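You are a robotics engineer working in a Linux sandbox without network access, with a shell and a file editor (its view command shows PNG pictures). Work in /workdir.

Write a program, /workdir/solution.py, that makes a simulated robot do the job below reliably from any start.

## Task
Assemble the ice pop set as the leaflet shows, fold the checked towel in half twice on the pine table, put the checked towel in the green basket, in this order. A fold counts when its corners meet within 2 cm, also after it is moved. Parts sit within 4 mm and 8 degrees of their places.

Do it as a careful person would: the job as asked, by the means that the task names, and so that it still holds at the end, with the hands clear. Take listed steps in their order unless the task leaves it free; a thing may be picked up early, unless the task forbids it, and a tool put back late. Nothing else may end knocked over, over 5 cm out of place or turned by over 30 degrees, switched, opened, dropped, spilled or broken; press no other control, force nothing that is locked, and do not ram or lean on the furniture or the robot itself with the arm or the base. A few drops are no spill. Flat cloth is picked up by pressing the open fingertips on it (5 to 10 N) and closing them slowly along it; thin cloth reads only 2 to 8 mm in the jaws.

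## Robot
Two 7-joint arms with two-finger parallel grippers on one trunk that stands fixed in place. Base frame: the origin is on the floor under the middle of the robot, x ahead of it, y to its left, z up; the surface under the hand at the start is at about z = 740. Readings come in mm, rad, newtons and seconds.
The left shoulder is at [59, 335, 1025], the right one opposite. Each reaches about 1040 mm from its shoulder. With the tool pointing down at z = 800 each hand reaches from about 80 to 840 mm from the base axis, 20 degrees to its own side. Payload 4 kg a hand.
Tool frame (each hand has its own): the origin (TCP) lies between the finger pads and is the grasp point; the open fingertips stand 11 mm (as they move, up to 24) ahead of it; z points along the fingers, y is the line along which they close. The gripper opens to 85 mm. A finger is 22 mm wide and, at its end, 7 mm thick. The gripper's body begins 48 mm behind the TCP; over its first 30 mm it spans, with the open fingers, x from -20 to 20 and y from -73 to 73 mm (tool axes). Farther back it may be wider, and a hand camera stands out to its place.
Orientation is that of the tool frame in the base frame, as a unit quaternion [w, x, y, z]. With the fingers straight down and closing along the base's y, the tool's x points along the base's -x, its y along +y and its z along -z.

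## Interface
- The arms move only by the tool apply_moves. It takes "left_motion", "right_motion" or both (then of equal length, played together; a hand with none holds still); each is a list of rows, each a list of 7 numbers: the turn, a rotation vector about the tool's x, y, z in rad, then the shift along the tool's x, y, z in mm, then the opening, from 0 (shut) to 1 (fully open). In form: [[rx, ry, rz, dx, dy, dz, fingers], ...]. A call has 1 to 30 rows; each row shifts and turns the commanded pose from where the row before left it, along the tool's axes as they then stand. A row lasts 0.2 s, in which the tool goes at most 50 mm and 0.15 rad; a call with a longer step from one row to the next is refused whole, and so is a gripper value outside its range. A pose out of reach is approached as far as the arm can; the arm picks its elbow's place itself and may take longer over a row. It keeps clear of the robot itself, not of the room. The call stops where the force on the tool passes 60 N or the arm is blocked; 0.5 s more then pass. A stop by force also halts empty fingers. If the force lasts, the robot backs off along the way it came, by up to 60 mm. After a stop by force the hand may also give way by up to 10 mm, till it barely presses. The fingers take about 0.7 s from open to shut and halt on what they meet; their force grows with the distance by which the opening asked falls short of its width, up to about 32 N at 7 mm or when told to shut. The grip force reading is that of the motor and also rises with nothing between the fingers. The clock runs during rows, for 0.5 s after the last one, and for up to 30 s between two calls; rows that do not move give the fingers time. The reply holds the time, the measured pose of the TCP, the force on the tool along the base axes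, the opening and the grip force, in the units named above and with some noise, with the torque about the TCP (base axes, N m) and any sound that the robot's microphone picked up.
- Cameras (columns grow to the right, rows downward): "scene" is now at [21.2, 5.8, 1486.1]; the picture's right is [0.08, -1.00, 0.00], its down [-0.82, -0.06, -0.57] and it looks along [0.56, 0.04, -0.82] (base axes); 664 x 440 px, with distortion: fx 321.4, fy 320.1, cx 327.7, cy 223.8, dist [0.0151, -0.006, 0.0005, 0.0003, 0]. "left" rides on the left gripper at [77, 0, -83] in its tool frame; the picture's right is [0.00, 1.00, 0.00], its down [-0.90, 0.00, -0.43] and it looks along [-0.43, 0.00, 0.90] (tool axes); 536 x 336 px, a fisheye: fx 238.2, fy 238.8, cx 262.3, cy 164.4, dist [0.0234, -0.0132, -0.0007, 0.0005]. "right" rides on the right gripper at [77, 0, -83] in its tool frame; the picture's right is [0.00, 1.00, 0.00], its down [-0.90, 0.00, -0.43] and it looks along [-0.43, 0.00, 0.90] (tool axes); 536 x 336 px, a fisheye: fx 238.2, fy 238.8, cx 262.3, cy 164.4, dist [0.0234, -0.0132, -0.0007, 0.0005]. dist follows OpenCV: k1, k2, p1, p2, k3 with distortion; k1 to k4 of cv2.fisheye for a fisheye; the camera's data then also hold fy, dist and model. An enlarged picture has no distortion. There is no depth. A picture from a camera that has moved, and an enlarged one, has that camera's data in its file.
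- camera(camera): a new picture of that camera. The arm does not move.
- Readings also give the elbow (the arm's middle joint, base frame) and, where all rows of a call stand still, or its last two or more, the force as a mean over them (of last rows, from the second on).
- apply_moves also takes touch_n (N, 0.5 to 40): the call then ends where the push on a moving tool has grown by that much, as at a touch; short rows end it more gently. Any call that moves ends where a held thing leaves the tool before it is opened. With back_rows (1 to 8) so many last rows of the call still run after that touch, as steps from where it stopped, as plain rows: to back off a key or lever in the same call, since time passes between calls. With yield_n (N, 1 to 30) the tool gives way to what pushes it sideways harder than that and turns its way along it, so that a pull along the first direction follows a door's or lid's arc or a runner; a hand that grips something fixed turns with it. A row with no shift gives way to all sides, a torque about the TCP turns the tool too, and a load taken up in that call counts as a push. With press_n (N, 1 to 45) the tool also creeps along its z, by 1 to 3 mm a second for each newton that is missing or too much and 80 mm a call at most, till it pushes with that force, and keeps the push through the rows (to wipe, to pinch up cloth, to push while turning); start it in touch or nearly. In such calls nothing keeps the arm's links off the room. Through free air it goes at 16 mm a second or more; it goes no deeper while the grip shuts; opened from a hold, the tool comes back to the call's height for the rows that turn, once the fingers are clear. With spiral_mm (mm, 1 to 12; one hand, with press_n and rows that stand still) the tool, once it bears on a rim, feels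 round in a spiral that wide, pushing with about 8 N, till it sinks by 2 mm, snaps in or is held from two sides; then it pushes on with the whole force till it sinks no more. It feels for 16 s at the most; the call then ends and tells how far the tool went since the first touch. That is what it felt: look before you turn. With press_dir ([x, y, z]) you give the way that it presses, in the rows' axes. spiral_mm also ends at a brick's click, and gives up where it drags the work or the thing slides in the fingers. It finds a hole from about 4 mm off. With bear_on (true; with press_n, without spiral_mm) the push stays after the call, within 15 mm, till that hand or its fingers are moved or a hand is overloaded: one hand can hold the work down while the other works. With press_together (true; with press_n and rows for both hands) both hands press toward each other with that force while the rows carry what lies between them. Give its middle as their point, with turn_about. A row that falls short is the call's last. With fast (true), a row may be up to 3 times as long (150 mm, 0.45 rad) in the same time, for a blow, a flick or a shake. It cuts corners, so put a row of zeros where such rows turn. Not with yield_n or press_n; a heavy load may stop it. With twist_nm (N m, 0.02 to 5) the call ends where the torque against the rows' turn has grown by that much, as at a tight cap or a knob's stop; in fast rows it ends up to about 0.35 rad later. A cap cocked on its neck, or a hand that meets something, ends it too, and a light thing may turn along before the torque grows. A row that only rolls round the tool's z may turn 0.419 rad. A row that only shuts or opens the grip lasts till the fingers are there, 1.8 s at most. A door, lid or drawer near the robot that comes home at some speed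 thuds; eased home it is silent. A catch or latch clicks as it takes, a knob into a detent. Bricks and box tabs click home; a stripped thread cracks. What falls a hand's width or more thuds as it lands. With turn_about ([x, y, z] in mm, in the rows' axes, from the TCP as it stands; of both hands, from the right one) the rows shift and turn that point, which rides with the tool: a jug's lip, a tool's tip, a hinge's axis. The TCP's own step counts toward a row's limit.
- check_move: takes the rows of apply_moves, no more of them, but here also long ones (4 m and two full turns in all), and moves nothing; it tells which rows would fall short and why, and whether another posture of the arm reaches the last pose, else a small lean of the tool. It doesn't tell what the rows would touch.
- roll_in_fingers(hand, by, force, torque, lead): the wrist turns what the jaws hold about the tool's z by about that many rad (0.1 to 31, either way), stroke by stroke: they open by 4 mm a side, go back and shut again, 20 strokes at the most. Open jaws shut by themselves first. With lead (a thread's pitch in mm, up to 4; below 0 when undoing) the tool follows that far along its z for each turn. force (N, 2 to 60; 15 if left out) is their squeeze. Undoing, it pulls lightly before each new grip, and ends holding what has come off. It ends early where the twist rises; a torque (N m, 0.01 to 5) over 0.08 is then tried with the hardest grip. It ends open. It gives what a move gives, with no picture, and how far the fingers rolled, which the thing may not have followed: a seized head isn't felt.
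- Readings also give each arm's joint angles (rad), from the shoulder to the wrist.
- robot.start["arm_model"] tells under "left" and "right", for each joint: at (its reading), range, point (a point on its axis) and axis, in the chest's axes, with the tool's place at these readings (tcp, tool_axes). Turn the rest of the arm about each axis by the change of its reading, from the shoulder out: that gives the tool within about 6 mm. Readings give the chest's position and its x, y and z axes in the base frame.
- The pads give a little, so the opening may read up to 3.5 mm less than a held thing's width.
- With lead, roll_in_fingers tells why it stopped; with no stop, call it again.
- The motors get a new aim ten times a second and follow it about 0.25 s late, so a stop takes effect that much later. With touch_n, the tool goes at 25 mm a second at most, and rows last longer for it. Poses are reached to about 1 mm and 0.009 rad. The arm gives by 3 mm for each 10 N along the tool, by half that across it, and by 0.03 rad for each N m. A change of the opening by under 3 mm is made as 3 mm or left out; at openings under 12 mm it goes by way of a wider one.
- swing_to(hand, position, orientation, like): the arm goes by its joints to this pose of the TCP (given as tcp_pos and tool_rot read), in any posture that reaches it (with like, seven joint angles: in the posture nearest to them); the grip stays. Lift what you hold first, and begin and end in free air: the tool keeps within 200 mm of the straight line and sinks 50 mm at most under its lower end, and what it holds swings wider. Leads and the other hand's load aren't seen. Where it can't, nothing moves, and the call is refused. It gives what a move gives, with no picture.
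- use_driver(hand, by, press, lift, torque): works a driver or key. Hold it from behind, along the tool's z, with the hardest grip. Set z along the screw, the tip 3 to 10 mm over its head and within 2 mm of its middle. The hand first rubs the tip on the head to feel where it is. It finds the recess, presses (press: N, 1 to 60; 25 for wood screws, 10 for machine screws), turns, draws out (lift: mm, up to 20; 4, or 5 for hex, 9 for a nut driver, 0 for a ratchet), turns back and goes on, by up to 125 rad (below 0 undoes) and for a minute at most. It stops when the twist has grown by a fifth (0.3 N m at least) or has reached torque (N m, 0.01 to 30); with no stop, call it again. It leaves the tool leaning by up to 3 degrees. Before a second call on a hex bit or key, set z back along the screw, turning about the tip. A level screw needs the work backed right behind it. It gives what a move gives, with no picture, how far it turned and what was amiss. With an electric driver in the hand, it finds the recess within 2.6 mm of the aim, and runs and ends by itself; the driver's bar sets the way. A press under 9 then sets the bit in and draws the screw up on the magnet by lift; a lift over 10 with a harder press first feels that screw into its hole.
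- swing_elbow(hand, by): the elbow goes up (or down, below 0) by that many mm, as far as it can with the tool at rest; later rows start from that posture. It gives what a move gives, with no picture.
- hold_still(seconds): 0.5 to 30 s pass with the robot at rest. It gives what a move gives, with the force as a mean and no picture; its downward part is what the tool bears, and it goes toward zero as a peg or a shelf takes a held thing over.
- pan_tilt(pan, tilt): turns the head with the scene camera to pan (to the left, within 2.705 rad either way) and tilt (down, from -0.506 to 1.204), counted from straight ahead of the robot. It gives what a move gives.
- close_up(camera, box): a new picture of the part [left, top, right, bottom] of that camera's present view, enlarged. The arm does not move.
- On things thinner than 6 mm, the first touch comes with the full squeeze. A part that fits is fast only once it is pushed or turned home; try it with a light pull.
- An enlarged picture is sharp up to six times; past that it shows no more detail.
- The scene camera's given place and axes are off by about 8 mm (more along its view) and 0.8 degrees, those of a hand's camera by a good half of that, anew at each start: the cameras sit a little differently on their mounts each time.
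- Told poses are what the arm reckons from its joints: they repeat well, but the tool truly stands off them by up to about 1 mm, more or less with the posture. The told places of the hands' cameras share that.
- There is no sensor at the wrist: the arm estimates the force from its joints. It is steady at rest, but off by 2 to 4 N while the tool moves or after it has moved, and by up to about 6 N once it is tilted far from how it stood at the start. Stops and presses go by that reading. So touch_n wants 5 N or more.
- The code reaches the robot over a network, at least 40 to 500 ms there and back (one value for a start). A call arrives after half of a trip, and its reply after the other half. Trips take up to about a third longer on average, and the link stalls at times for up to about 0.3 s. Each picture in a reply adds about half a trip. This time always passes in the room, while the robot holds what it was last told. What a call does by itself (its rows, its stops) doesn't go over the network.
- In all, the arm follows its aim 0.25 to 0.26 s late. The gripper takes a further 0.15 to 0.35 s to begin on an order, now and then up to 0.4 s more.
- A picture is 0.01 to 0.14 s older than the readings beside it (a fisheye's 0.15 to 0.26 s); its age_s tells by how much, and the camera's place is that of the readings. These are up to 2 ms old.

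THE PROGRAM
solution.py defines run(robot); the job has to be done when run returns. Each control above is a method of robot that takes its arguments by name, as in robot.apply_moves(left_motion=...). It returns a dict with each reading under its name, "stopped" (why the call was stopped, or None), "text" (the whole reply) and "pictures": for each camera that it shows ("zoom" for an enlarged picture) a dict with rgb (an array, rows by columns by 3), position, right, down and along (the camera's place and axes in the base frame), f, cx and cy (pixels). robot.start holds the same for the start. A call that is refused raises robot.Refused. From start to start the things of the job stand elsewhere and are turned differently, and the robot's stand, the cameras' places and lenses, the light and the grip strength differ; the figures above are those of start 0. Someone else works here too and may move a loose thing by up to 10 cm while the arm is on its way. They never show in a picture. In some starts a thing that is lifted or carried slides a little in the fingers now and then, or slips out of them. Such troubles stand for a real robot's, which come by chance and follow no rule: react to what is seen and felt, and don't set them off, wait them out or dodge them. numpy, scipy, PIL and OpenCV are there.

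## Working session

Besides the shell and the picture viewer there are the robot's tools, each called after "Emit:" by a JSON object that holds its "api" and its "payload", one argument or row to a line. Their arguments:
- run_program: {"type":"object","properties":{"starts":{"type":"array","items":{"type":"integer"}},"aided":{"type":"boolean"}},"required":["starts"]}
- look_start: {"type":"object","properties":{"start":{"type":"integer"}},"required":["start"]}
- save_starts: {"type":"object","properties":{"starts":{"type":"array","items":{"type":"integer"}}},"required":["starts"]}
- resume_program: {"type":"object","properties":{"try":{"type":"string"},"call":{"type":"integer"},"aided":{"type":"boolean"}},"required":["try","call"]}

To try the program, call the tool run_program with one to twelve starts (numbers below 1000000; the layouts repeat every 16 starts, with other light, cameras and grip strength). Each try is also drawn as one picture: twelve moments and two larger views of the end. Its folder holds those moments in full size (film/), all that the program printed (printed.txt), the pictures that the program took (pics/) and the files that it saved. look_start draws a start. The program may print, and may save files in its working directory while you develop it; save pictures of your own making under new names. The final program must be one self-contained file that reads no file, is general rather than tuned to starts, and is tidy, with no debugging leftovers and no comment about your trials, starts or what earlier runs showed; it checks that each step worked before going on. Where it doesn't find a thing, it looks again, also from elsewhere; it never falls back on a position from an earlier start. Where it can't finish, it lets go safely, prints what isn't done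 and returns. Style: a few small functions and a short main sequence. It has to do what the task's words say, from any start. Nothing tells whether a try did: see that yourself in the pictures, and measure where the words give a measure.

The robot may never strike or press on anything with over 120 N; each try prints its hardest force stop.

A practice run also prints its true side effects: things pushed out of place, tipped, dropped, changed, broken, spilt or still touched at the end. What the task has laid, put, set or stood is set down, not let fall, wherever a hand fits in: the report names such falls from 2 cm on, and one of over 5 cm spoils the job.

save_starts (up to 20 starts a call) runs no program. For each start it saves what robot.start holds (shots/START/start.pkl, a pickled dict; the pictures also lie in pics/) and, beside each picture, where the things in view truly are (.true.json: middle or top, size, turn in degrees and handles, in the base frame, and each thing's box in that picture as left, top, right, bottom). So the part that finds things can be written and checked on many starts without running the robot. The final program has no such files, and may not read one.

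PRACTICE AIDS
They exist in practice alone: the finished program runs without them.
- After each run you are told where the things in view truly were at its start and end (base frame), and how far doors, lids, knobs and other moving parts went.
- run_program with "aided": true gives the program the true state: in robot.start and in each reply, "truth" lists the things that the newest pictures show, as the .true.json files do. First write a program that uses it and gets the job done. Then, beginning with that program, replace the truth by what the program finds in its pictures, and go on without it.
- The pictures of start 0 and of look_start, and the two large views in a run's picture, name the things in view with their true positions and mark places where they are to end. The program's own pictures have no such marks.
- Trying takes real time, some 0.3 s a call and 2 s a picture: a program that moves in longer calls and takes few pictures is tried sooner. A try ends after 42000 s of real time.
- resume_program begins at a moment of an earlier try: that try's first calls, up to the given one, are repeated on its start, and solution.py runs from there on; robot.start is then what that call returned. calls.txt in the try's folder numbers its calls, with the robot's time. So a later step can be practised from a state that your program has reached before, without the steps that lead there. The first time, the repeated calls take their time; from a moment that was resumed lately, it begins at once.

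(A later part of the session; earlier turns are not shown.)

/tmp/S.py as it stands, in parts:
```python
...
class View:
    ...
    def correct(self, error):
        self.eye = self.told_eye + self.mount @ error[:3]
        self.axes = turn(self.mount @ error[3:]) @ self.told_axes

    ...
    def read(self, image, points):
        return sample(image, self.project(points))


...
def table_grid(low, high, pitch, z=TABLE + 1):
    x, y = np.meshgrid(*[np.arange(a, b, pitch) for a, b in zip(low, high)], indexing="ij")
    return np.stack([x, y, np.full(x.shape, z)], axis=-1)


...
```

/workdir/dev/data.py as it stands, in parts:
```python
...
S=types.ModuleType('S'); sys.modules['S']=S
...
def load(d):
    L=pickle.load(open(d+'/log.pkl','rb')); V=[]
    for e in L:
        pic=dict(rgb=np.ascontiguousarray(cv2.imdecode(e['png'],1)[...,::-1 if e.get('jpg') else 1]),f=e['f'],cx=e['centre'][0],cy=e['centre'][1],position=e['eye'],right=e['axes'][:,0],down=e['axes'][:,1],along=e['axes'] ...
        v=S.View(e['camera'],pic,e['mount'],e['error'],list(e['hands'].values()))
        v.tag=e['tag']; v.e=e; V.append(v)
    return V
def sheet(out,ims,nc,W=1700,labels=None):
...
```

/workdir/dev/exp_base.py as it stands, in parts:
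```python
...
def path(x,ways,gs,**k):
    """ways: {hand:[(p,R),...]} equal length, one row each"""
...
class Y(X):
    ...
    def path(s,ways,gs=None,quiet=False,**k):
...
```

```bash
cd /workdir && cat dev/data.py && cat > /tmp/p.py <<'E'
import sys; sys.path.insert(0,'/workdir/dev')
from data import *
ims=[];lab=[]
for s in (84,82,95,83,86,87):
    d=f'/workdir/runs/017_start{s}'
    L=pickle.load(open(d+'/log.pkl','rb'))
    k=[i for i,e in enumerate(L) if e['tag']=='check_unmoved'][0]
    V=load(d)
    v=V[k-1]; v.correct(L[k-1]['error'])
    for h in ('left','right'):
        p,R,w=L[k]['hands'][h]
        g=S.table_grid((p[0]-70,p[1]-70),(p[0]+70,p[1]+70),0.5,743)
        im=v.read(v.rgb,g).copy()
        for sg in (-1,1):
            q=np.array([p+R@[a,sg*b,0] for a,b in((-11,28),(11,28),(11,35),(-11,35))])
            cv2.polylines(im,[np.int32((q[:,[1,0]]-[p[1]-70,p[0]-70])*2)],True,(0,255,255),1)
        ims.append(im[::-1,::-1].copy()); lab.append(f'{s} {h}')
sheet('m.png',ims,6,labels=lab)
E
python3 /tmp/p.py
```

```text
"""offline helpers: load logged views"""
import pickle,glob,sys,cv2,numpy as np,os
def source():
    return ''.join(open(f).read() for f in sorted(glob.glob('/workdir/src/[a-y]_*.py')))
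import types
S=types.ModuleType('S'); sys.modules['S']=S
open('/tmp/S.py','w').write(source())
exec(compile(source(),'/tmp/S.py','exec'),S.__dict__)
np.set_printoptions(suppress=True,linewidth=200,precision=2)
def load(d):
    L=pickle.load(open(d+'/log.pkl','rb')); V=[]
    for e in L:
        pic=dict(rgb=np.ascontiguousarray(cv2.imdecode(e['png'],1)[...,::-1 if e.get('jpg') else 1]),f=e['f'],cx=e['centre'][0],cy=e['centre'][1],position=e['eye'],right=e['axes'][:,0],down=e['axes'][:,1],along=e['axes'][:,2])
        v=S.View(e['camera'],pic,e['mount'],e['error'],list(e['hands'].values()))
        v.tag=e['tag']; v.e=e; V.append(v)
    return V
def sheet(out,ims,nc,W=1700,labels=None):
    w=W//nc; h=int(w*max(i.shape[0]/i.shape[1] for i in ims)); T=[]
    for k,a in enumerate(ims):
        if a.ndim==2: a=np.dstack([np.clip(a*255 if a.dtype!=np.uint8 else a,0,255).astype(np.uint8)]*3)
        s=min(w/a.shape[1],h/a.shape[0]); a=cv2.resize(a,None,fx=s,fy=s,interpolation=cv2.INTER_AREA if s<1 else cv2.INTER_CUBIC)[:h,:w]
        im=np.zeros((h,w,3),np.uint8); im[:a.shape[0],:a.shape[1]]=a[:,:,::-1]
        if labels: cv2.putText(im,str(labels[k]),(3,14),0,0.5,(0,255,255),1)
        T.append(im)
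    while len(T)%nc: T.append(T[0]*0)
    cv2.imwrite('/workdir/pics/'+out,np.vstack([np.hstack(T[i:i+nc]) for i in range(0,len(T),nc)]))
import json
def truth(layout):
    T={}
    for c in ['scene','left','right']:
        for t in json.load(open(f'/workdir/shots/{layout%16}/pics/000_{c}.true.json'))['things']:
            T[(t['name'],tuple(t.get('centre',t.get('top',[0]))))]=t
    return list(T.values())
def kind(name):
    for k in ('mold','funnel','rack'):
        if k in name: return k
    if 'stick' in name: return name.split()[0]
def loadc(d):
    V=load(d)
    if os.path.exists(d+'/err.pkl'):
        err=pickle.load(open(d+'/err.pkl','rb'))
        for v in V: v.correct(err[v.camera])
    return V
def start_of(d): return int(d.rstrip('/').split('start')[1])
class Plot:
    def __init__(s,x0,x1,y0,y1,W=600,H=600,step=.5):
        s.b=(x0,x1,y0,y1); s.im=np.full((H,W,3),255,np.uint8)
        for x in np.arange(np.ceil(x0/step)*step,x1,step): cv2.line(s.im,s.px(x,y0),s.px(x,y1),(215,)*3); cv2.putText(s.im,f'{x:g}',s.px(x,y0),0,.4,(0,0,0))
        for y in np.arange(np.ceil(y0/step)*step,y1,step): cv2.line(s.im,s.px(x0,y),s.px(x1,y),(215,)*3); cv2.putText(s.im,f'{y:g}',s.px(x0,y),0,.4,(0,0,0))
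    def px(s,x,y):
        x0,x1,y0,y1=s.b;H,W=s.im.shape[:2]; return int((x-x0)/(x1-x0)*W),int(H-1-(y-y0)/(y1-y0)*H)
    def dot(s,q,c,r=2,fill=-1):
        for x,y in np.reshape(q,(-1,2)): cv2.circle(s.im,s.px(x,y),r,c,fill)

def overlay(v,things,others=(),z=1):
    im=cv2.resize(v.rgb,None,fx=z,fy=z,interpolation=cv2.INTER_CUBIC)
    for t in things:
        P,N,sc=S.outline(v,t,others)
        for q in v.project(P): cv2.circle(im,tuple(np.int32(((q+.5)*z-.5)*16)),12,(0,255,255),-1,cv2.LINE_AA,4)
    return im
```

View /workdir/pics/m.png

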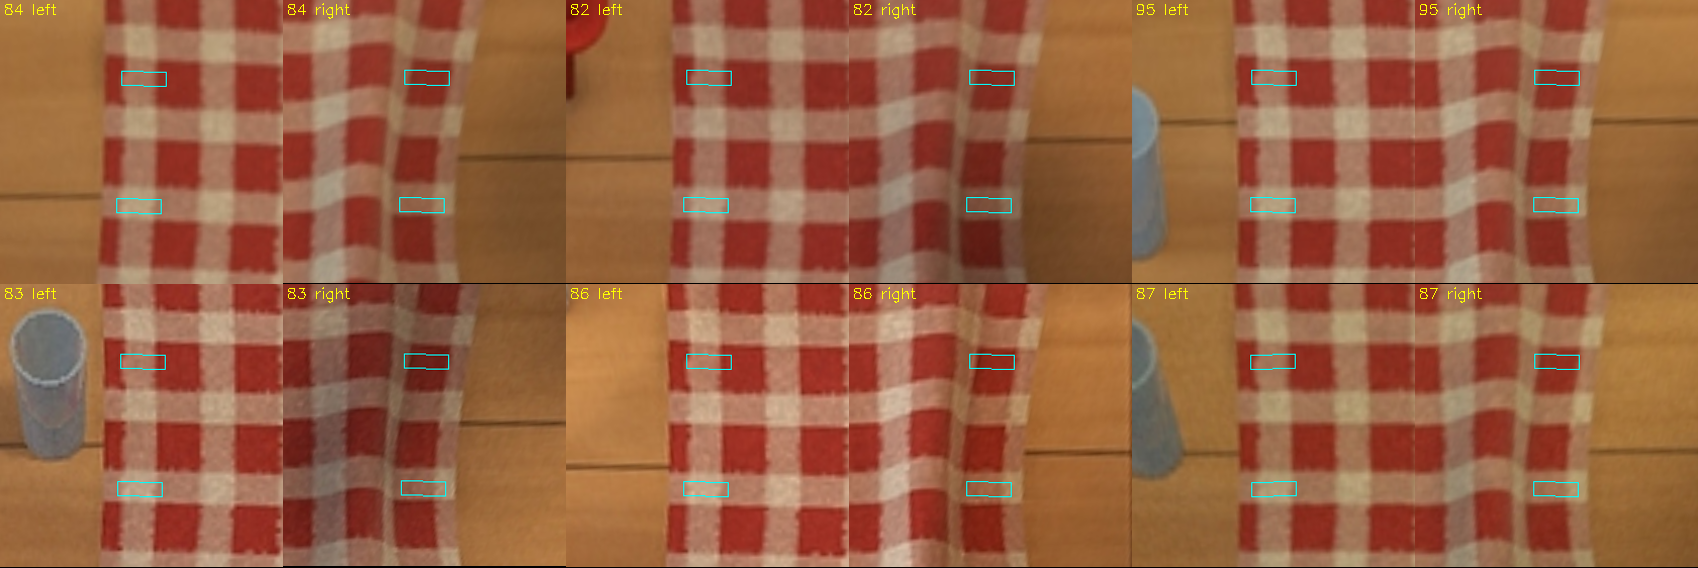

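```bash
cd /workdir && cat runs/017_start84/printed.txt; tail -25 runs/017_start84/calls.txt; grep -c "held thing left" runs/01[12]_*/out.txt; grep -H "held thing left" runs/01[12]_*/out.txt | cut -c6-170; grep -H "held thing left" runs/01[3-7]_*/out.txt | grep -v see_towel | cut -c6-190 | grep -v " slide\| 8[01][0-9]\.[0-9 ]\] F" | head -20
```

```text
Looking again: the hands were stopped (stopped in row 6 (right hand): the held thing left the tool; the commanded pose is now the measured one)
EXC
44 83.8 s apply_moves
45 83.9 s close_up
46 84.1 s close_up
47 84.3 s close_up
48 84.5 s check_move
49 86.3 s apply_moves
50 86.5 s check_move
51 90.4 s apply_moves
52 92.0 s apply_moves
53 92.1 s close_up
54 94.1 s apply_moves
55 102.7 s apply_moves
56 104.4 s apply_moves
57 110.4 s apply_moves
58 112.0 s apply_moves
59 112.1 s close_up
60 113.7 s apply_moves
61 115.7 s apply_moves
62 117.7 s apply_moves
63 117.8 s check_move
64 121.8 s apply_moves
65 121.9 s check_move
66 123.7 s apply_moves
67 123.8 s close_up
68 124.0 s close_up
runs/011_start32/out.txt:0
runs/011_start35/out.txt:0
runs/011_start36/out.txt:0
runs/011_start39/out.txt:0
runs/011_start41/out.txt:0
runs/011_start45/out.txt:0
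runs/012_start33/out.txt:0
runs/012_start34/out.txt:0
runs/012_start37/out.txt:2
runs/012_start38/out.txt:0
runs/012_start40/out.txt:4
runs/012_start42/out.txt:0
runs/012_start43/out.txt:2
runs/012_start44/out.txt:0
runs/012_start46/out.txt:0
runs/012_start47/out.txt:0
runs/012_start51/out.txt:0
runs/012_start61/out.txt:0
012_start37/out.txt:  318.4 put_down apply l [420.1 245.8 954.4] F [-1.2, -0.8, -3.5] w 4.4 0.1 q [ 0.7  0.7 -0.1  1.6  0.7  1.6  1. ] stopped in row 13 (left hand):
012_start37/out.txt:318 !! MISHAP in put_down the left hand was stopped (stopped in row 13 (left hand): the held thing left the tool; the commanded pose is now the m
012_start40/out.txt:  290.8 put_down apply l [506.  455.4 953.5] F [0.8, -0.9, 2.1] w 6.4 0.1 q [-0.8  0.7 -0.1  1.4 -0.5  1.5  0.1] heard: thud stopped in row 14 (l
012_start40/out.txt:291 !! MISHAP in put_down the left hand was stopped (stopped in row 14 (left hand): the held thing left the tool; the commanded pose is now the m
012_start40/out.txt:  414.5 put_down apply l [475.4 277.  954.2] F [-1.7, 2.6, -0.5] w 4.4 0.1 q [-0.2  0.4 -0.4  1.7  0.2  1.1  1. ] heard: thud stopped in row 19 (
012_start40/out.txt:414 !! MISHAP in put_down the left hand was stopped (stopped in row 19 (left hand): the held thing left the tool; the commanded pose is now the m
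012_start43/out.txt:  279.2 put_down apply l [513.  401.6 954.7] F [-1.2, 1.2, -1.3] w 6.4 0.0 q [ 0.5  0.6  0.7  1.5 -0.   1.2 -1.4] heard: thud stopped in row 16 (
012_start43/out.txt:279 !! MISHAP in put_down the left hand was stopped (stopped in row 16 (left hand): the held thing left the tool; the commanded pose is now the m
013_start15/out.txt:<run_path>.Mishap: the right hand was stopped (stopped in row 4 (right hand): the held thing left the tool; the commanded pose is now the measured one)
013_start6/out.txt:  100.0  apply r [ 468.8 -356.8  844.9] F [0.6, -0.5, 0.7] w 74.5 0.1 q [-0.4  0.6 -0.5  1.9  0.4  0.8  1.3] stopped in row 3 (right hand): the held thing left the to
013_start6/out.txt:<run_path>.Mishap: the right hand was stopped (stopped in row 3 (right hand): the held thing left the tool; the commanded pose is now the measured one)
013_start9/out.txt:  84.5  apply r [ 467.6 -440.   845.4] F [-1.3, -1.2, 0.2] w 85.1 0.0 q [ 0.1  0.6  0.6  1.9 -0.4  0.8 -0.9] stopped in row 3 (right hand): the held thing left the to
013_start9/out.txt:<run_path>.Mishap: the right hand was stopped (stopped in row 3 (right hand): the held thing left the tool; the commanded pose is now the measured one)
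014_start0/out.txt:  46.1  apply r [ 494.2 -339.4  833.1] F [2.3, -0.7, -0.3] w 75.2 0.0 q [ 0.5  0.7  0.8  1.9 -0.6  0.9 -1. ] stopped in row 3 (right hand): the held thing left the to
014_start0/out.txt:  85.4  apply r [ 469.6 -340.1  835.3] F [0.5, -0.6, -1.1] w 75.2 0.1 q [ 0.2  0.5  0.3  1.9 -0.2  0.7 -1.3] stopped in row 3 (right hand): the held thing left the to
014_start1/out.txt:  52.5  apply r [ 492.4 -439.8  832.4] F [1.5, 1.6, -0.1] w 72.8 0.2 q [-0.1  0.6  0.3  1.8 -0.2  0.8 -1.1] stopped in row 3 (right hand): the held thing left the too
014_start1/out.txt:  95.2  apply r [ 469.5 -440.1  834.7] F [1.7, 2.1, -0.4] w 73.2 0.0 q [-0.   0.6  0.3  1.9 -0.3  0.7 -1.1] stopped in row 3 (right hand): the held thing left the too
014_start11/out.txt:  50.1  apply r [ 456.  -390.4  833.8] F [-0.2, 1.6, 1.0] w 75.5 0.0 q [ 0.2  0.5  0.5  2.  -0.4  0.7 -1. ] stopped in row 3 (right hand): the held thing left the to
014_start11/out.txt:  98.5  apply r [ 432.4 -390.5  835.6] F [0.8, 0.9, 1.1] w 75.1 0.1 q [ 0.2  0.5  0.5  2.1 -0.4  0.7 -1. ] stopped in row 3 (right hand): the held thing left the too
014_start15/out.txt:  56.7  apply r [ 498.5 -490.2  834.6] F [0.1, -0.7, 1.3] w 74.8 0.1 q [-0.1  0.6  0.4  1.8 -0.3  0.8 -0.9] stopped in row 3 (right hand): the held thing left the to
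014_start15/out.txt:  103.9  apply r [ 469.  -490.2  835.4] F [-1.0, -2.0, 2.2] w 75.3 0.1 q [-0.3  0.6  0.2  1.8 -0.1  0.7 -1.1] stopped in row 3 (right hand): the held thing left the 
014_start2/out.txt:  51.2  apply r [ 505.3 -539.7  832.2] F [0.6, 0.2, 0.0] w 75.1 0.1 q [-0.4  0.7  0.   1.7 -0.   0.8 -1.1] stopped in row 3 (right hand): the held thing left the tool
014_start2/out.txt:  96.0  apply r [ 469.4 -540.3  833.3] F [-0.2, 0.1, -1.1] w 75.1 0.1 q [-0.6  0.6 -0.2  1.8  0.2  0.8 -1.2] stopped in row 3 (right hand): the held thing left the to
014_start5/out.txt:  44.3  apply r [ 416.2 -439.9  834.4] F [-0.1, 0.1, -1.5] w 73.3 0.1 q [ 0.2  0.5  0.7  2.1 -0.5  0.7 -0.7] stopped in row 3 (right hand): the held thing left the to
014_start6/out.txt:  88.6  apply r [ 468.4 -390.7  835.6] F [1.2, 0.3, 1.9] w 74.1 0.1 q [ 0.3  0.6  0.6  1.9 -0.5  0.8 -0.9] stopped in row 3 (right hand): the held thing left the tool
014_start7/out.txt:  49.3  apply r [ 500.8 -390.1  832.5] F [-0.6, 0.4, -1.3] w 73.5 0.1 q [ 0.2  0.6  0.6  1.8 -0.5  0.8 -1. ] stopped in row 3 (right hand): the held thing left the to
014_start7/out.txt:  92.0  apply r [ 469.  -390.7  835.1] F [-1.2, 0.0, -1.5] w 73.5 0.1 q [ 0.3  0.6  0.6  1.9 -0.5  0.8 -0.9] stopped in row 3 (right hand): the held thing left the to
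014_start9/out.txt:  43.9  apply r [ 497.9 -440.   832.7] F [-0.5, -0.7, -0.8] w 74.8 0.0 q [ 0.   0.6  0.4  1.8 -0.3  0.8 -1. ] stopped in row 3 (right hand): the held thing left the t
```

```bash
cd /workdir && grep -n "lower\|MISHAP\|take_stock" runs/012_start34/out.txt | cut -c1-170 | tail -32; echo; grep -h "lower False" runs/01[12]_*/out.txt | cut -c1-100 | head -40; grep -h "lower True" runs/01[12]_*/out.txt | wc -l
```

```text
4:63 #14 take_stock filled [] rac 404,127,740 t0 s76 e-2.4,1.3,0.5 T0 | red 551,25,785 t0 s71 e-1.0,0.3,1.3 T0 | ora 730,180,784 t1 s78 e-0.2,0.7,0.4 T0 | gre 604,91,771 
9:110 #23 lower True d[-0.63 -0.48  0.19] F[-0.1  0.   6.1]
16:140 #35 lower True d[-0.33 -0.96 -0.78] F[2.  0.3 2.1]
23:169 #47 lower True d[ 0.2  -0.58  0.32] F[ 0.5 -0.2  4.8]
30:199 #59 lower True d[-0.26 -0.32 -0.31] F[ 0.4 -0.4  3.4]
37:227 #71 lower True d[ 0.14  0.33 -0.13] F[-0.2  0.9  4.4]
44:254 #83 lower True d[ 0.11  0.11 -1.13] F[ 0.7 -0.2  3. ]
51:289 #95 lower False d[ 0.34 -0.86  5.52] F[1.  0.7 1.9]
54:299 #101 lower False d[-0.23 -0.67  6.85] F[ 1.2 -0.2  1.5]
57:310 #107 lower False d[ 0.9  -1.13  6.46] F[ 2.6 -0.5  2.4]
60:320 #113 lower False d[-0.15 -0.91  6.74] F[ 2.1 -0.6  2. ]
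61:320 !! MISHAP in put_down the part would not go in

238 #92 lower False d[-0.3   0.82 22.74] F[1.8 0.2 0.5]
314 #134 lower False d[ 0.36 -0.32  9.79] F[ 0.9 -1.8  0.7]
320 #140 lower False d[ 0.07 -0.21 10.47] F[ 0.3 -0.2  1. ]
325 #146 lower False d[-0.19  0.21  9.49] F[ 0.4 -0.9  0.5]
331 #152 lower False d[ 0.43 -0.22 10.03] F[-0.4  0.   1.7]
582 #254 lower False d[ 0.33  0.42 29.84] F[ 1.8 -1.   0.4]
589 #266 lower False d[ 0.45 -0.56 20.36] F[ 0.2 -0.8  0.4]
289 #95 lower False d[ 0.34 -0.86  5.52] F[1.  0.7 1.9]
299 #101 lower False d[-0.23 -0.67  6.85] F[ 1.2 -0.2  1.5]
310 #107 lower False d[ 0.9  -1.13  6.46] F[ 2.6 -0.5  2.4]
320 #113 lower False d[-0.15 -0.91  6.74] F[ 2.1 -0.6  2. ]
162
```

```bash
cd /workdir && cat src/g_plan.py src/e_shapes.py
```

```text
# ---------------------------------------------------------------- planning a grip

CARRY, HOVER, PLAY = TABLE + 215, 55.0, 12.0
SEATS = [*[("mold", socket + 48 * UP) for socket in SOCKETS],
         *[(colour, socket + 78.5 * UP) for colour, socket in zip(STICKS, SOCKETS)], ("funnel", PIN + 34 * UP)]


@dataclass(eq=False)
class Hold:
    """A pose of the tool in a part's frame, the part's width there and how poor a hold it is."""
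    p: np.ndarray
    R: np.ndarray
    width: float
    cost: float


@dataclass(eq=False)
class Plan:
    cost: float
    part: Thing
    goal: Thing
    hold: Hold
    pick: tuple
    place: tuple
    seat: int = None


# Where a part can be held: height along its axis, width, lowest height for a fingertip, extra cost.
END_GRIPS = {"mold": [(24, 32.8, 0, 0)], "funnel": [(16, 12.4, 3.5, 0)], "stick": [(28, 14.4, 14.6, 0)]}
OTHER_GRIPS = {"mold": [(0, 32, -99, 0), (-24, 31.2, -99, 0.3)], "funnel": [(-21.5, 44.4, -99, 1)],
               "stick": [(-12, 7.6, -99, 0.3), (-22, 7.6, -99, 0.6), (11, 40, -99, 2)]}


@cache
def holds(kind, for_seating):
    """The holds on a part, best first. For seating it, the fingers come from its upper end."""
    family = "stick" if kind in STICKS else kind
    found = []
    for height, width, shoulder, extra in END_GRIPS[family] + ([] if for_seating else OTHER_GRIPS[family]):
        for tilt in np.radians(np.arange(-84, 85, 12) if for_seating else np.arange(-168, 181, 12)):
            R = frame([np.sin(tilt), 0, -np.cos(tilt)], [0, 1, 0])
            for depth, cost in ((10, 0.0), (7, 0.3), (4.5, 1.0)):
                level = max(height, shoulder + depth * np.cos(tilt) + 11 * abs(np.sin(tilt)))
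                p = UP * level - R[:, 2] * (fingertip(width) - depth)
                if box_gaps((skin(kind) - p) @ R, gripper(width + PLAY)).min() > 1.5:
                    found.append(Hold(p, R, width, extra + cost + for_seating * abs(tilt)))
    return sorted(found, key=lambda hold: hold.cost)


@cache
def skin(kind):
    """Points all over a shape's surface."""
    points = []
    for piece in SHAPES[kind]:
        faces = ConvexHull(piece).equations
        spans = [slice(a, b + 3, 4) for a, b in zip(piece.min(axis=0), piece.max(axis=0))]
        cells = np.mgrid[tuple(spans)].reshape(3, -1).T
        beyond = cells @ faces[:, :3].T + faces[:, 3]
        gap = beyond.max(axis=1, keepdims=True)
        points += [(cells - gap * faces[beyond.argmax(axis=1), :3])[abs(gap[:, 0]) <= 2], piece[::2]]
    return np.concatenate(points)


def box_gaps(points, boxes):
    """How near the points come to each box."""
    outside = np.maximum(abs(points[:, None] - boxes.mean(axis=2)) - np.ptp(boxes, axis=2) / 2, 0)
    return np.sqrt(np.einsum("nki,nki->nk", outside, outside).min(axis=0, initial=1e6))


def clearance(pose, opening, obstacles):
    """The least gap from the hand to the table and the obstacles; behind the fingers it counts a third."""
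    boxes = gripper(opening)
    heights = pose[0][2] + boxes.mean(axis=2) @ pose[1][2] - np.ptp(boxes, axis=2) @ abs(pose[1][2]) / 2 - TABLE
    local = (obstacles - pose[0]) @ pose[1]
    near = local[(local[:, 2] < 36) & (abs(local[:, 1]) < 100) & (abs(local[:, 0] - 25) < 110)]
    return np.min(np.minimum(heights, box_gaps(near, boxes)) / np.where(boxes[:, 2, 1] > -30, 1, 3))


def way_up(pose):
    """From a pose at the table up to the height for carrying, then in to where the hand can turn."""
    above = np.where([False, False, True], CARRY, pose[0])
    return [(above, pose[1]), (np.minimum(above, [570, np.inf, np.inf]), pose[1])]


def best_stance(part, hold, obstacles, limit):
    """The cheapest pose round the part's axis for that hold, with its cost, if under the limit."""
    spins = part.R @ turn(UP * np.arange(0, 2 * np.pi, np.pi / 24)[:, None])
    pose = part.p + spins @ hold.p, spins @ hold.R
    hover = backed(pose, HOVER)
    room = np.min([posture("left", *stop)[1] for stop in (pose, hover, *way_up(pose), *way_up(hover))], axis=0)
    fingers, camera = pose[1][:, :, 2], pose[1][:, :, 0]
    costs = (1 + fingers[:, 2]) + 2 * ramp(room, 0.45, 0.05) ** 2 + 0.1 * (1 - camera @ [0.6, 0.8, 0])
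    costs[(room < 0.05) | (fingers[:, 2] > -0.05)] = np.inf
    best = limit, None
    for k in np.argsort(costs):
        if costs[k] >= best[0]:
            break
        stance = pose[0][k], pose[1][k]
        gap = clearance(stance, hold.width + PLAY, obstacles)
        if gap > 1 and costs[k] + 3 * ramp(gap, 8, 1) ** 2 < best[0]:
            gap = min(gap, clearance(backed(stance, HOVER), hold.width + PLAY, obstacles))
            if gap > 1 and costs[k] + 3 * ramp(gap, 8, 1) ** 2 < best[0]:
                best = costs[k] + 3 * ramp(gap, 8, 1) ** 2, stance
    return best


@dataclass
class Bench:
    """What is known to stand on the table, and which of the rack's seats are filled."""
    rack: Thing
    board: Thing
    clutter: np.ndarray
    loose: list
    filled: list

    def seat(self, number):
        kind, p = SEATS[number]
        return Thing(kind, self.rack.at(p), self.rack.R)

    def things(self, but=None):
        return [t for t in [self.rack, self.board, *self.loose, *map(self.seat, self.filled)] if t is not but]

    def obstacles(self, but=None):
        return np.concatenate([self.clutter, *[thing.at(skin(thing.kind)) for thing in self.things(but)]])

    def next_seats(self):
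        """The seats that the leaflet's present step has left; molds go in from the right."""
        empty = [n for n in range(len(SEATS)) if n not in self.filled]
        empty = [n for n in empty if n // 4 == empty[0] // 4]
        return [min(empty, key=lambda n: self.seat(n).p[1])] if empty and empty[0] < 4 else empty

    def plan(self, parts, goals, for_seating=True):
        """The cheapest way to take one of the parts to a goal of its kind, or None."""
        best = None
        for part in parts:
            obstacles = self.obstacles(but=part)
            for hold in holds(part.kind, for_seating):
                limit = (best.cost - 0.02 if best else 20.0) - hold.cost
                pick_cost, pick = best_stance(part, hold, obstacles, limit)
                for goal in goals:
                    if pick and goal.kind == part.kind:
                        place_cost, place = best_stance(goal, hold, obstacles, limit - pick_cost)
                        if place:
                            best = Plan(hold.cost + pick_cost + place_cost, part, goal, hold, pick, place)
                            limit = pick_cost + place_cost - 0.02
        return best

    def free_spot(self, points, but=None):
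        """The spot on the board where points given from it have most room, and that room."""
        others = self.obstacles(but)
        others = KDTree(others[others[:, 2] > TABLE + 13])
        spots = [self.board.at([x, y, 10]) for x in (-60, -30, 0, 30, 60) for y in (-50, -20, 10)]
        return max(((spot, others.query(spot + points)[0].min()) for spot in spots), key=lambda pair: pair[1])

    def resting_places(self, part):
        """Free places on the board at which the part would lie or stand handily."""
        places = []
        for tilt, height in {"mold": [(0, 41), (1.55, 17.5)], "funnel": [(0, 34)]}.get(part.kind, [(1.36, 18.5)]):
            for yaw in (1.1, 1.6, 2.1, -1.6) if tilt else (0,):
                R = upright_frame(heading(yaw) * np.sin(tilt) + UP * np.cos(tilt))
                spot, room = self.free_spot(UP * height + skin(part.kind) @ R.T, but=part)
                if room > 8:
                    places.append(Thing(part.kind, spot + UP * height, R))
        return places

    def next_plan(self):
        """The next transfer: to a seat, or, for a part that lies awkwardly, to a better place first."""
        numbers = self.next_seats()
        seats = [self.seat(n) for n in numbers]
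        parts = [part for part in self.loose if part.kind in [seat.kind for seat in seats]]
        direct = self.plan(parts, seats)
        if direct:
            direct.seat = numbers[seats.index(direct.goal)]
            if direct.cost < 5.2:
                return direct
        for part in parts:
            rest = replace(self, loose=[other for other in self.loose if other is not part])
            onward = [rest.plan([place], seats) for place in self.resting_places(part)]
            detour = self.plan([part], [plan.part for plan in onward if plan and plan.cost < 4], False)
            if detour and (not direct or detour.cost < direct.cost):
                return detour
        return direct


# ---------------------------------------------------------------- shapes and colours

RING = heading(np.arange(32) * np.pi / 16)


def box(x, y, z):
    return np.array([[a, b, c] for a in x for b in y for c in z], float)


def lathe(*rings, at=(0, 0, 0)):
    """A convex piece given by its rings (radius, height) round the z axis."""
    return np.concatenate([RING * r + UP * h + at for r, h in rings])


SOCKETS = np.array([[x, 5.8, 0.0] for x in (-96.0, -50.0, -4.0, 42.0)])
PIN = np.array([92.0, 5.8, 0.0])
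DOT = np.array([0.0, -28.8, 8.0])
PEGS = np.array([[x, 72.0, 0.0] for x in (-93.0, -31.0, 31.0, 93.0)])
STICKS = ("red", "orange", "green", "purple")
STICK = [lathe((2.2, -44.5), (3.8, -40.5), (3.8, 3.5)), lathe((12.2, 3.5), (13.2, 5), (13.2, 9.5)),
         lathe((20, 9.5), (20, 12.6)), lathe((7.2, 12.6), (7.2, 38), (5.4, 42.8), (2, 44.5))]
SHAPES = {
    "rack": [box((-120, 120), (-32, 32), (0, 8)), lathe((2.7, 8), (2.7, 51), at=PIN),
             *[lathe((20.4, 8), (20.4, 36), at=socket) for socket in SOCKETS]],
    "board": [box((-120, 120), (-95, 95), (0, 10)), *[lathe((7.5, 10), (7.5, 62), at=peg) for peg in PEGS]],
    "mold": [lathe((14, -40), (15.3, -38.5), (16.7, 40))],
    "funnel": [lathe((22.2, -26), (22.2, -17), (6.6, 2)), lathe((6.6, 2), (5.9, 26))],
    "basket": [np.concatenate([RING * 22 + np.sign(RING + 1e-9) * [x, y, 0] + UP * z
                               for x, y, z in ((88, 138, 0), (88, 138, 50))])],
    **{colour: STICK for colour in STICKS},
}


def gripper(opening):
    """The hand as boxes in the tool frame: ranges of x, y and z."""
    tip, y = fingertip(opening), opening / 2
    finger = [[(-11, 11), (y, y + 7), (tip - 38, tip)],
              [(-11, 11), (y + 7, y + 13.5), (tip - 40, tip - 6.5)],
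              [(-19.5, 19.5), (min(y, 22), y + 31.5), (tip - 60, tip - 39)],
              [(-19.5, 19.5), (0, 74), (-100, tip - 60 - 0.25 * (85 - opening))]]
    mirrored = [[x, (-y[1], -y[0]), z] for x, y, z in finger]
    body = [[(-20, 20), (-38, 38), (-85, -47)], [(-40, 40), (-40, 40), (-200, -80)],
            [(-56, -30), (-18, 18), (-120, -81)], [(35, 108), (-20, 20), (-135, -72)],
            [(35, 78), (-46, 46), (-170, -135)], [(-48, 48), (-48, 48), (-360, -200)]]
    return np.array(finger + mirrored + body, float)


def ramp(value, zero, one):
    return np.clip((value - zero) / (one - zero), 0, 1)


def likeness(rgb, kind):
    """How much each pixel has the colour of that kind of thing, from 0 to 1."""
    r, g, b = cv2.split(cv2.log(cv2.GaussianBlur(rgb.astype(np.float32), (0, 0), 0.8) + 4))
    u, v = r - g, b - g
    tests = {
        "red": lambda: [ramp(u + 0.45 * v, 0.3, 0.75), ramp(u - 1.5 * v, 0.1, 0.6)],
        "towel": lambda: [ramp(u + 0.8 * v, 0.12, 0.55), ramp(u - 1.5 * v, 0.1, 0.6)],
        "pale": lambda: [ramp(v, -1.1, 0.4)],
        "orange": lambda: [ramp(u, 0.39, 0.57), ramp(u + 0.15 * v, 0.25, 0.42),
                           ramp(u + 0.8 * v, 0.4, 0.15)],
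        "green": lambda: [ramp(-u - 0.3 * v, 0.0, 0.55), ramp(u, 0.2, -0.2), ramp(u + v, -0.35, -0.7)],
        "basket": lambda: [ramp(-u - 0.45 * v, 0.1, 0.4)],
        "purple": lambda: [ramp(u + v, 0.15, 0.75), ramp(v, -0.05, 0.3)],
        "funnel": lambda: [ramp(-v - 1.3 * u, 0.25, 0.7), ramp(u, -0.15, 0.05), ramp(u + 0.15 * v, 0.38, 0.22)],
        "mold": lambda: [ramp(v - u, -0.65, 0.0), ramp(v - u, 0.8, 0.45), ramp(abs(u + v + 0.08), 0.4, 0.2),
                         ramp(g, 3.7, 4.1)],
        "rack": lambda: [ramp(v - u, -0.72, -0.4), ramp(v - u, 0.1, -0.1), ramp(abs(u + v + 0.08), 0.4, 0.2),
                         ramp(g, 3.9, 4.3)],
        "wood tone": lambda: [ramp(u + 0.35 * v, -0.05, 0.3)],
        "hole": lambda: [ramp(ndimage.grey_closing(r, 11) - r, 0.2, 1.0)],
        "clutter": lambda: [np.maximum(ramp(u - 0.4 * v, 0.38, 0.28), ramp(u, 0.15, 0.05))],
    }
    return np.min(tests[kind](), axis=0)


@dataclass(eq=False)
class Thing:
    """A thing of a known shape at a pose, and the share of its outline that the pictures showed."""
    kind: str
    p: np.ndarray
    R: np.ndarray
    seen: float = 0.0

    @property
    def axis(self):
        return self.R[:, 2]

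    def at(self, local):
        return self.p + np.asarray(local) @ self.R.T

    def pieces(self):
        return [self.at(piece) for piece in SHAPES[self.kind]]


def outline(view, thing, others):
    """Points on the thing's outline in the view that nothing hides, and their outward normals."""
    def hull_of(piece):
        pixels = np.clip(view.project(piece), -5000, 5000).astype(np.float32)
        corners = cv2.convexHull(pixels, returnPoints=False)[:, 0]
        return piece[corners], pixels[corners]

    def paint(pixels, margin):
        corners = np.int32(pixels * 16)
        cv2.fillConvexPoly(covered, corners, 1, shift=4)
        if margin:
            cv2.polylines(covered, [corners], True, 1, margin, shift=4)

    covered = np.zeros(view.rgb.shape[:2], np.uint8)
    scale = view.f / max((thing.p - view.eye) @ view.axes[:, 2], 30)
    points, normals = [], []
    for piece in thing.pieces():
        corners, pixels = hull_of(piece)
        paint(pixels, 0)
        sides = np.roll(pixels, -1, axis=0) - pixels
        ends = np.concatenate([[0], np.cumsum(norm(sides))])
        along = np.arange(0.01, ends[-1], max(2.5 * scale, 2))
        k = np.searchsorted(ends, along) - 1
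        share = (along - ends[k]) / (ends[k + 1] - ends[k])
        points.append(corners[k] + share[:, None] * (np.roll(corners, -1, axis=0) - corners)[k])
        normals.append(unit(sides[k])[:, ::-1] * [1, -1])
    points, normals = np.concatenate(points), np.concatenate(normals)
    hiding = [piece for other in others for piece in other.pieces() if piece[-1, 2] + piece[0, 2] > 2 * TABLE + 14
              and norm(piece.mean(axis=0) - view.eye) < norm(thing.p - view.eye) + 25]
    for piece in hiding + view.hands:
        if ((piece - view.eye) @ view.axes[:, 2]).min() > 5:
            paint(hull_of(piece)[1], int(2 * scale) + 1)
    free = view.shows(points, 3) & (sample(covered, view.project(points) + 1.8 * normals) == 0)
    return points[free], normals[free], scale


def edges(view, thing, others, reach):
    """The outline's points, how far the colour's edge lies outside each and how clear it is."""
    points, normals, scale = outline(view, thing, others)
    step = max(reach * scale / 8, 0.6)
    across = view.project(points)[:, None] + np.arange(-11, 12)[:, None] * step * normals[:, None]
    sums = np.cumsum(sample(view.likeness(thing.kind), across), axis=1)
    drop = (2 * sums[:, 3:-3] - sums[:, :-6] - sums[:, 6:]) / 3
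    offsets = (np.arange(17) - 7.5) * step / scale
    best = np.argmax((drop * np.exp(-0.5 * (offsets / max(reach, 1.5 / scale)) ** 2))[:, 1:-1], axis=1) + 1
    before, at, after = (drop[np.arange(len(best)), best + k] for k in (-1, 0, 1))
    offset = offsets[best] + np.clip(summit(before, at, after), -0.5, 0.5) * step / scale
    return points, normals @ view.axes[:, :2].T, offset, ramp(at, 0.06, 0.3), scale


COARSE, FINE = (7, 6, 5, 3.5, 2.5, 2, 1.5, 1.5), (3, 2.5, 2, 1.5, 1.5, 1.5)


def fit(thing, views, others=(), reaches=COARSE):
    """The thing moved so that its outline lies on the edges of its colour in all the views."""
    free = np.array([1, 1, 0, 0, 0, 1] if thing.kind in ("rack", "basket") else [1, 1, 1, 1, 1, 0])
    for reach in reaches:
        stiffness, pull, support = np.diag([1, 1, 1, 400, 400, 400]) * 0.3, np.zeros(6), []
        for view in views:
            points, normals, offset, clear, scale = edges(view, thing, others, reach)
            rays = unit(points - view.eye)
            slant = rays @ view.axes[:, 2]
            normals = normals - view.axes[:, 2] * (np.sum(normals * rays, axis=1) / slant)[:, None]
            local = normals @ thing.R
            moves = np.hstack([local, np.cross((points - thing.p) @ thing.R, local)]) * free
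            weight = clear / (1 + (offset / (0.5 * reach)) ** 2) ** 2
            stiffness += moves.T * weight @ moves
            pull += moves.T @ (weight * offset)
            support.append([np.sum(clear / (1 + (offset / (0.6 + 0.6 / scale)) ** 2)), len(points)])
        change = np.linalg.solve(stiffness, pull)
        hits, counts = np.transpose(support)
        thing = Thing(thing.kind, thing.at(change[:3]), thing.R @ turn(change[3:]), hits.sum() / (counts.sum() + 10))
    return thing
```

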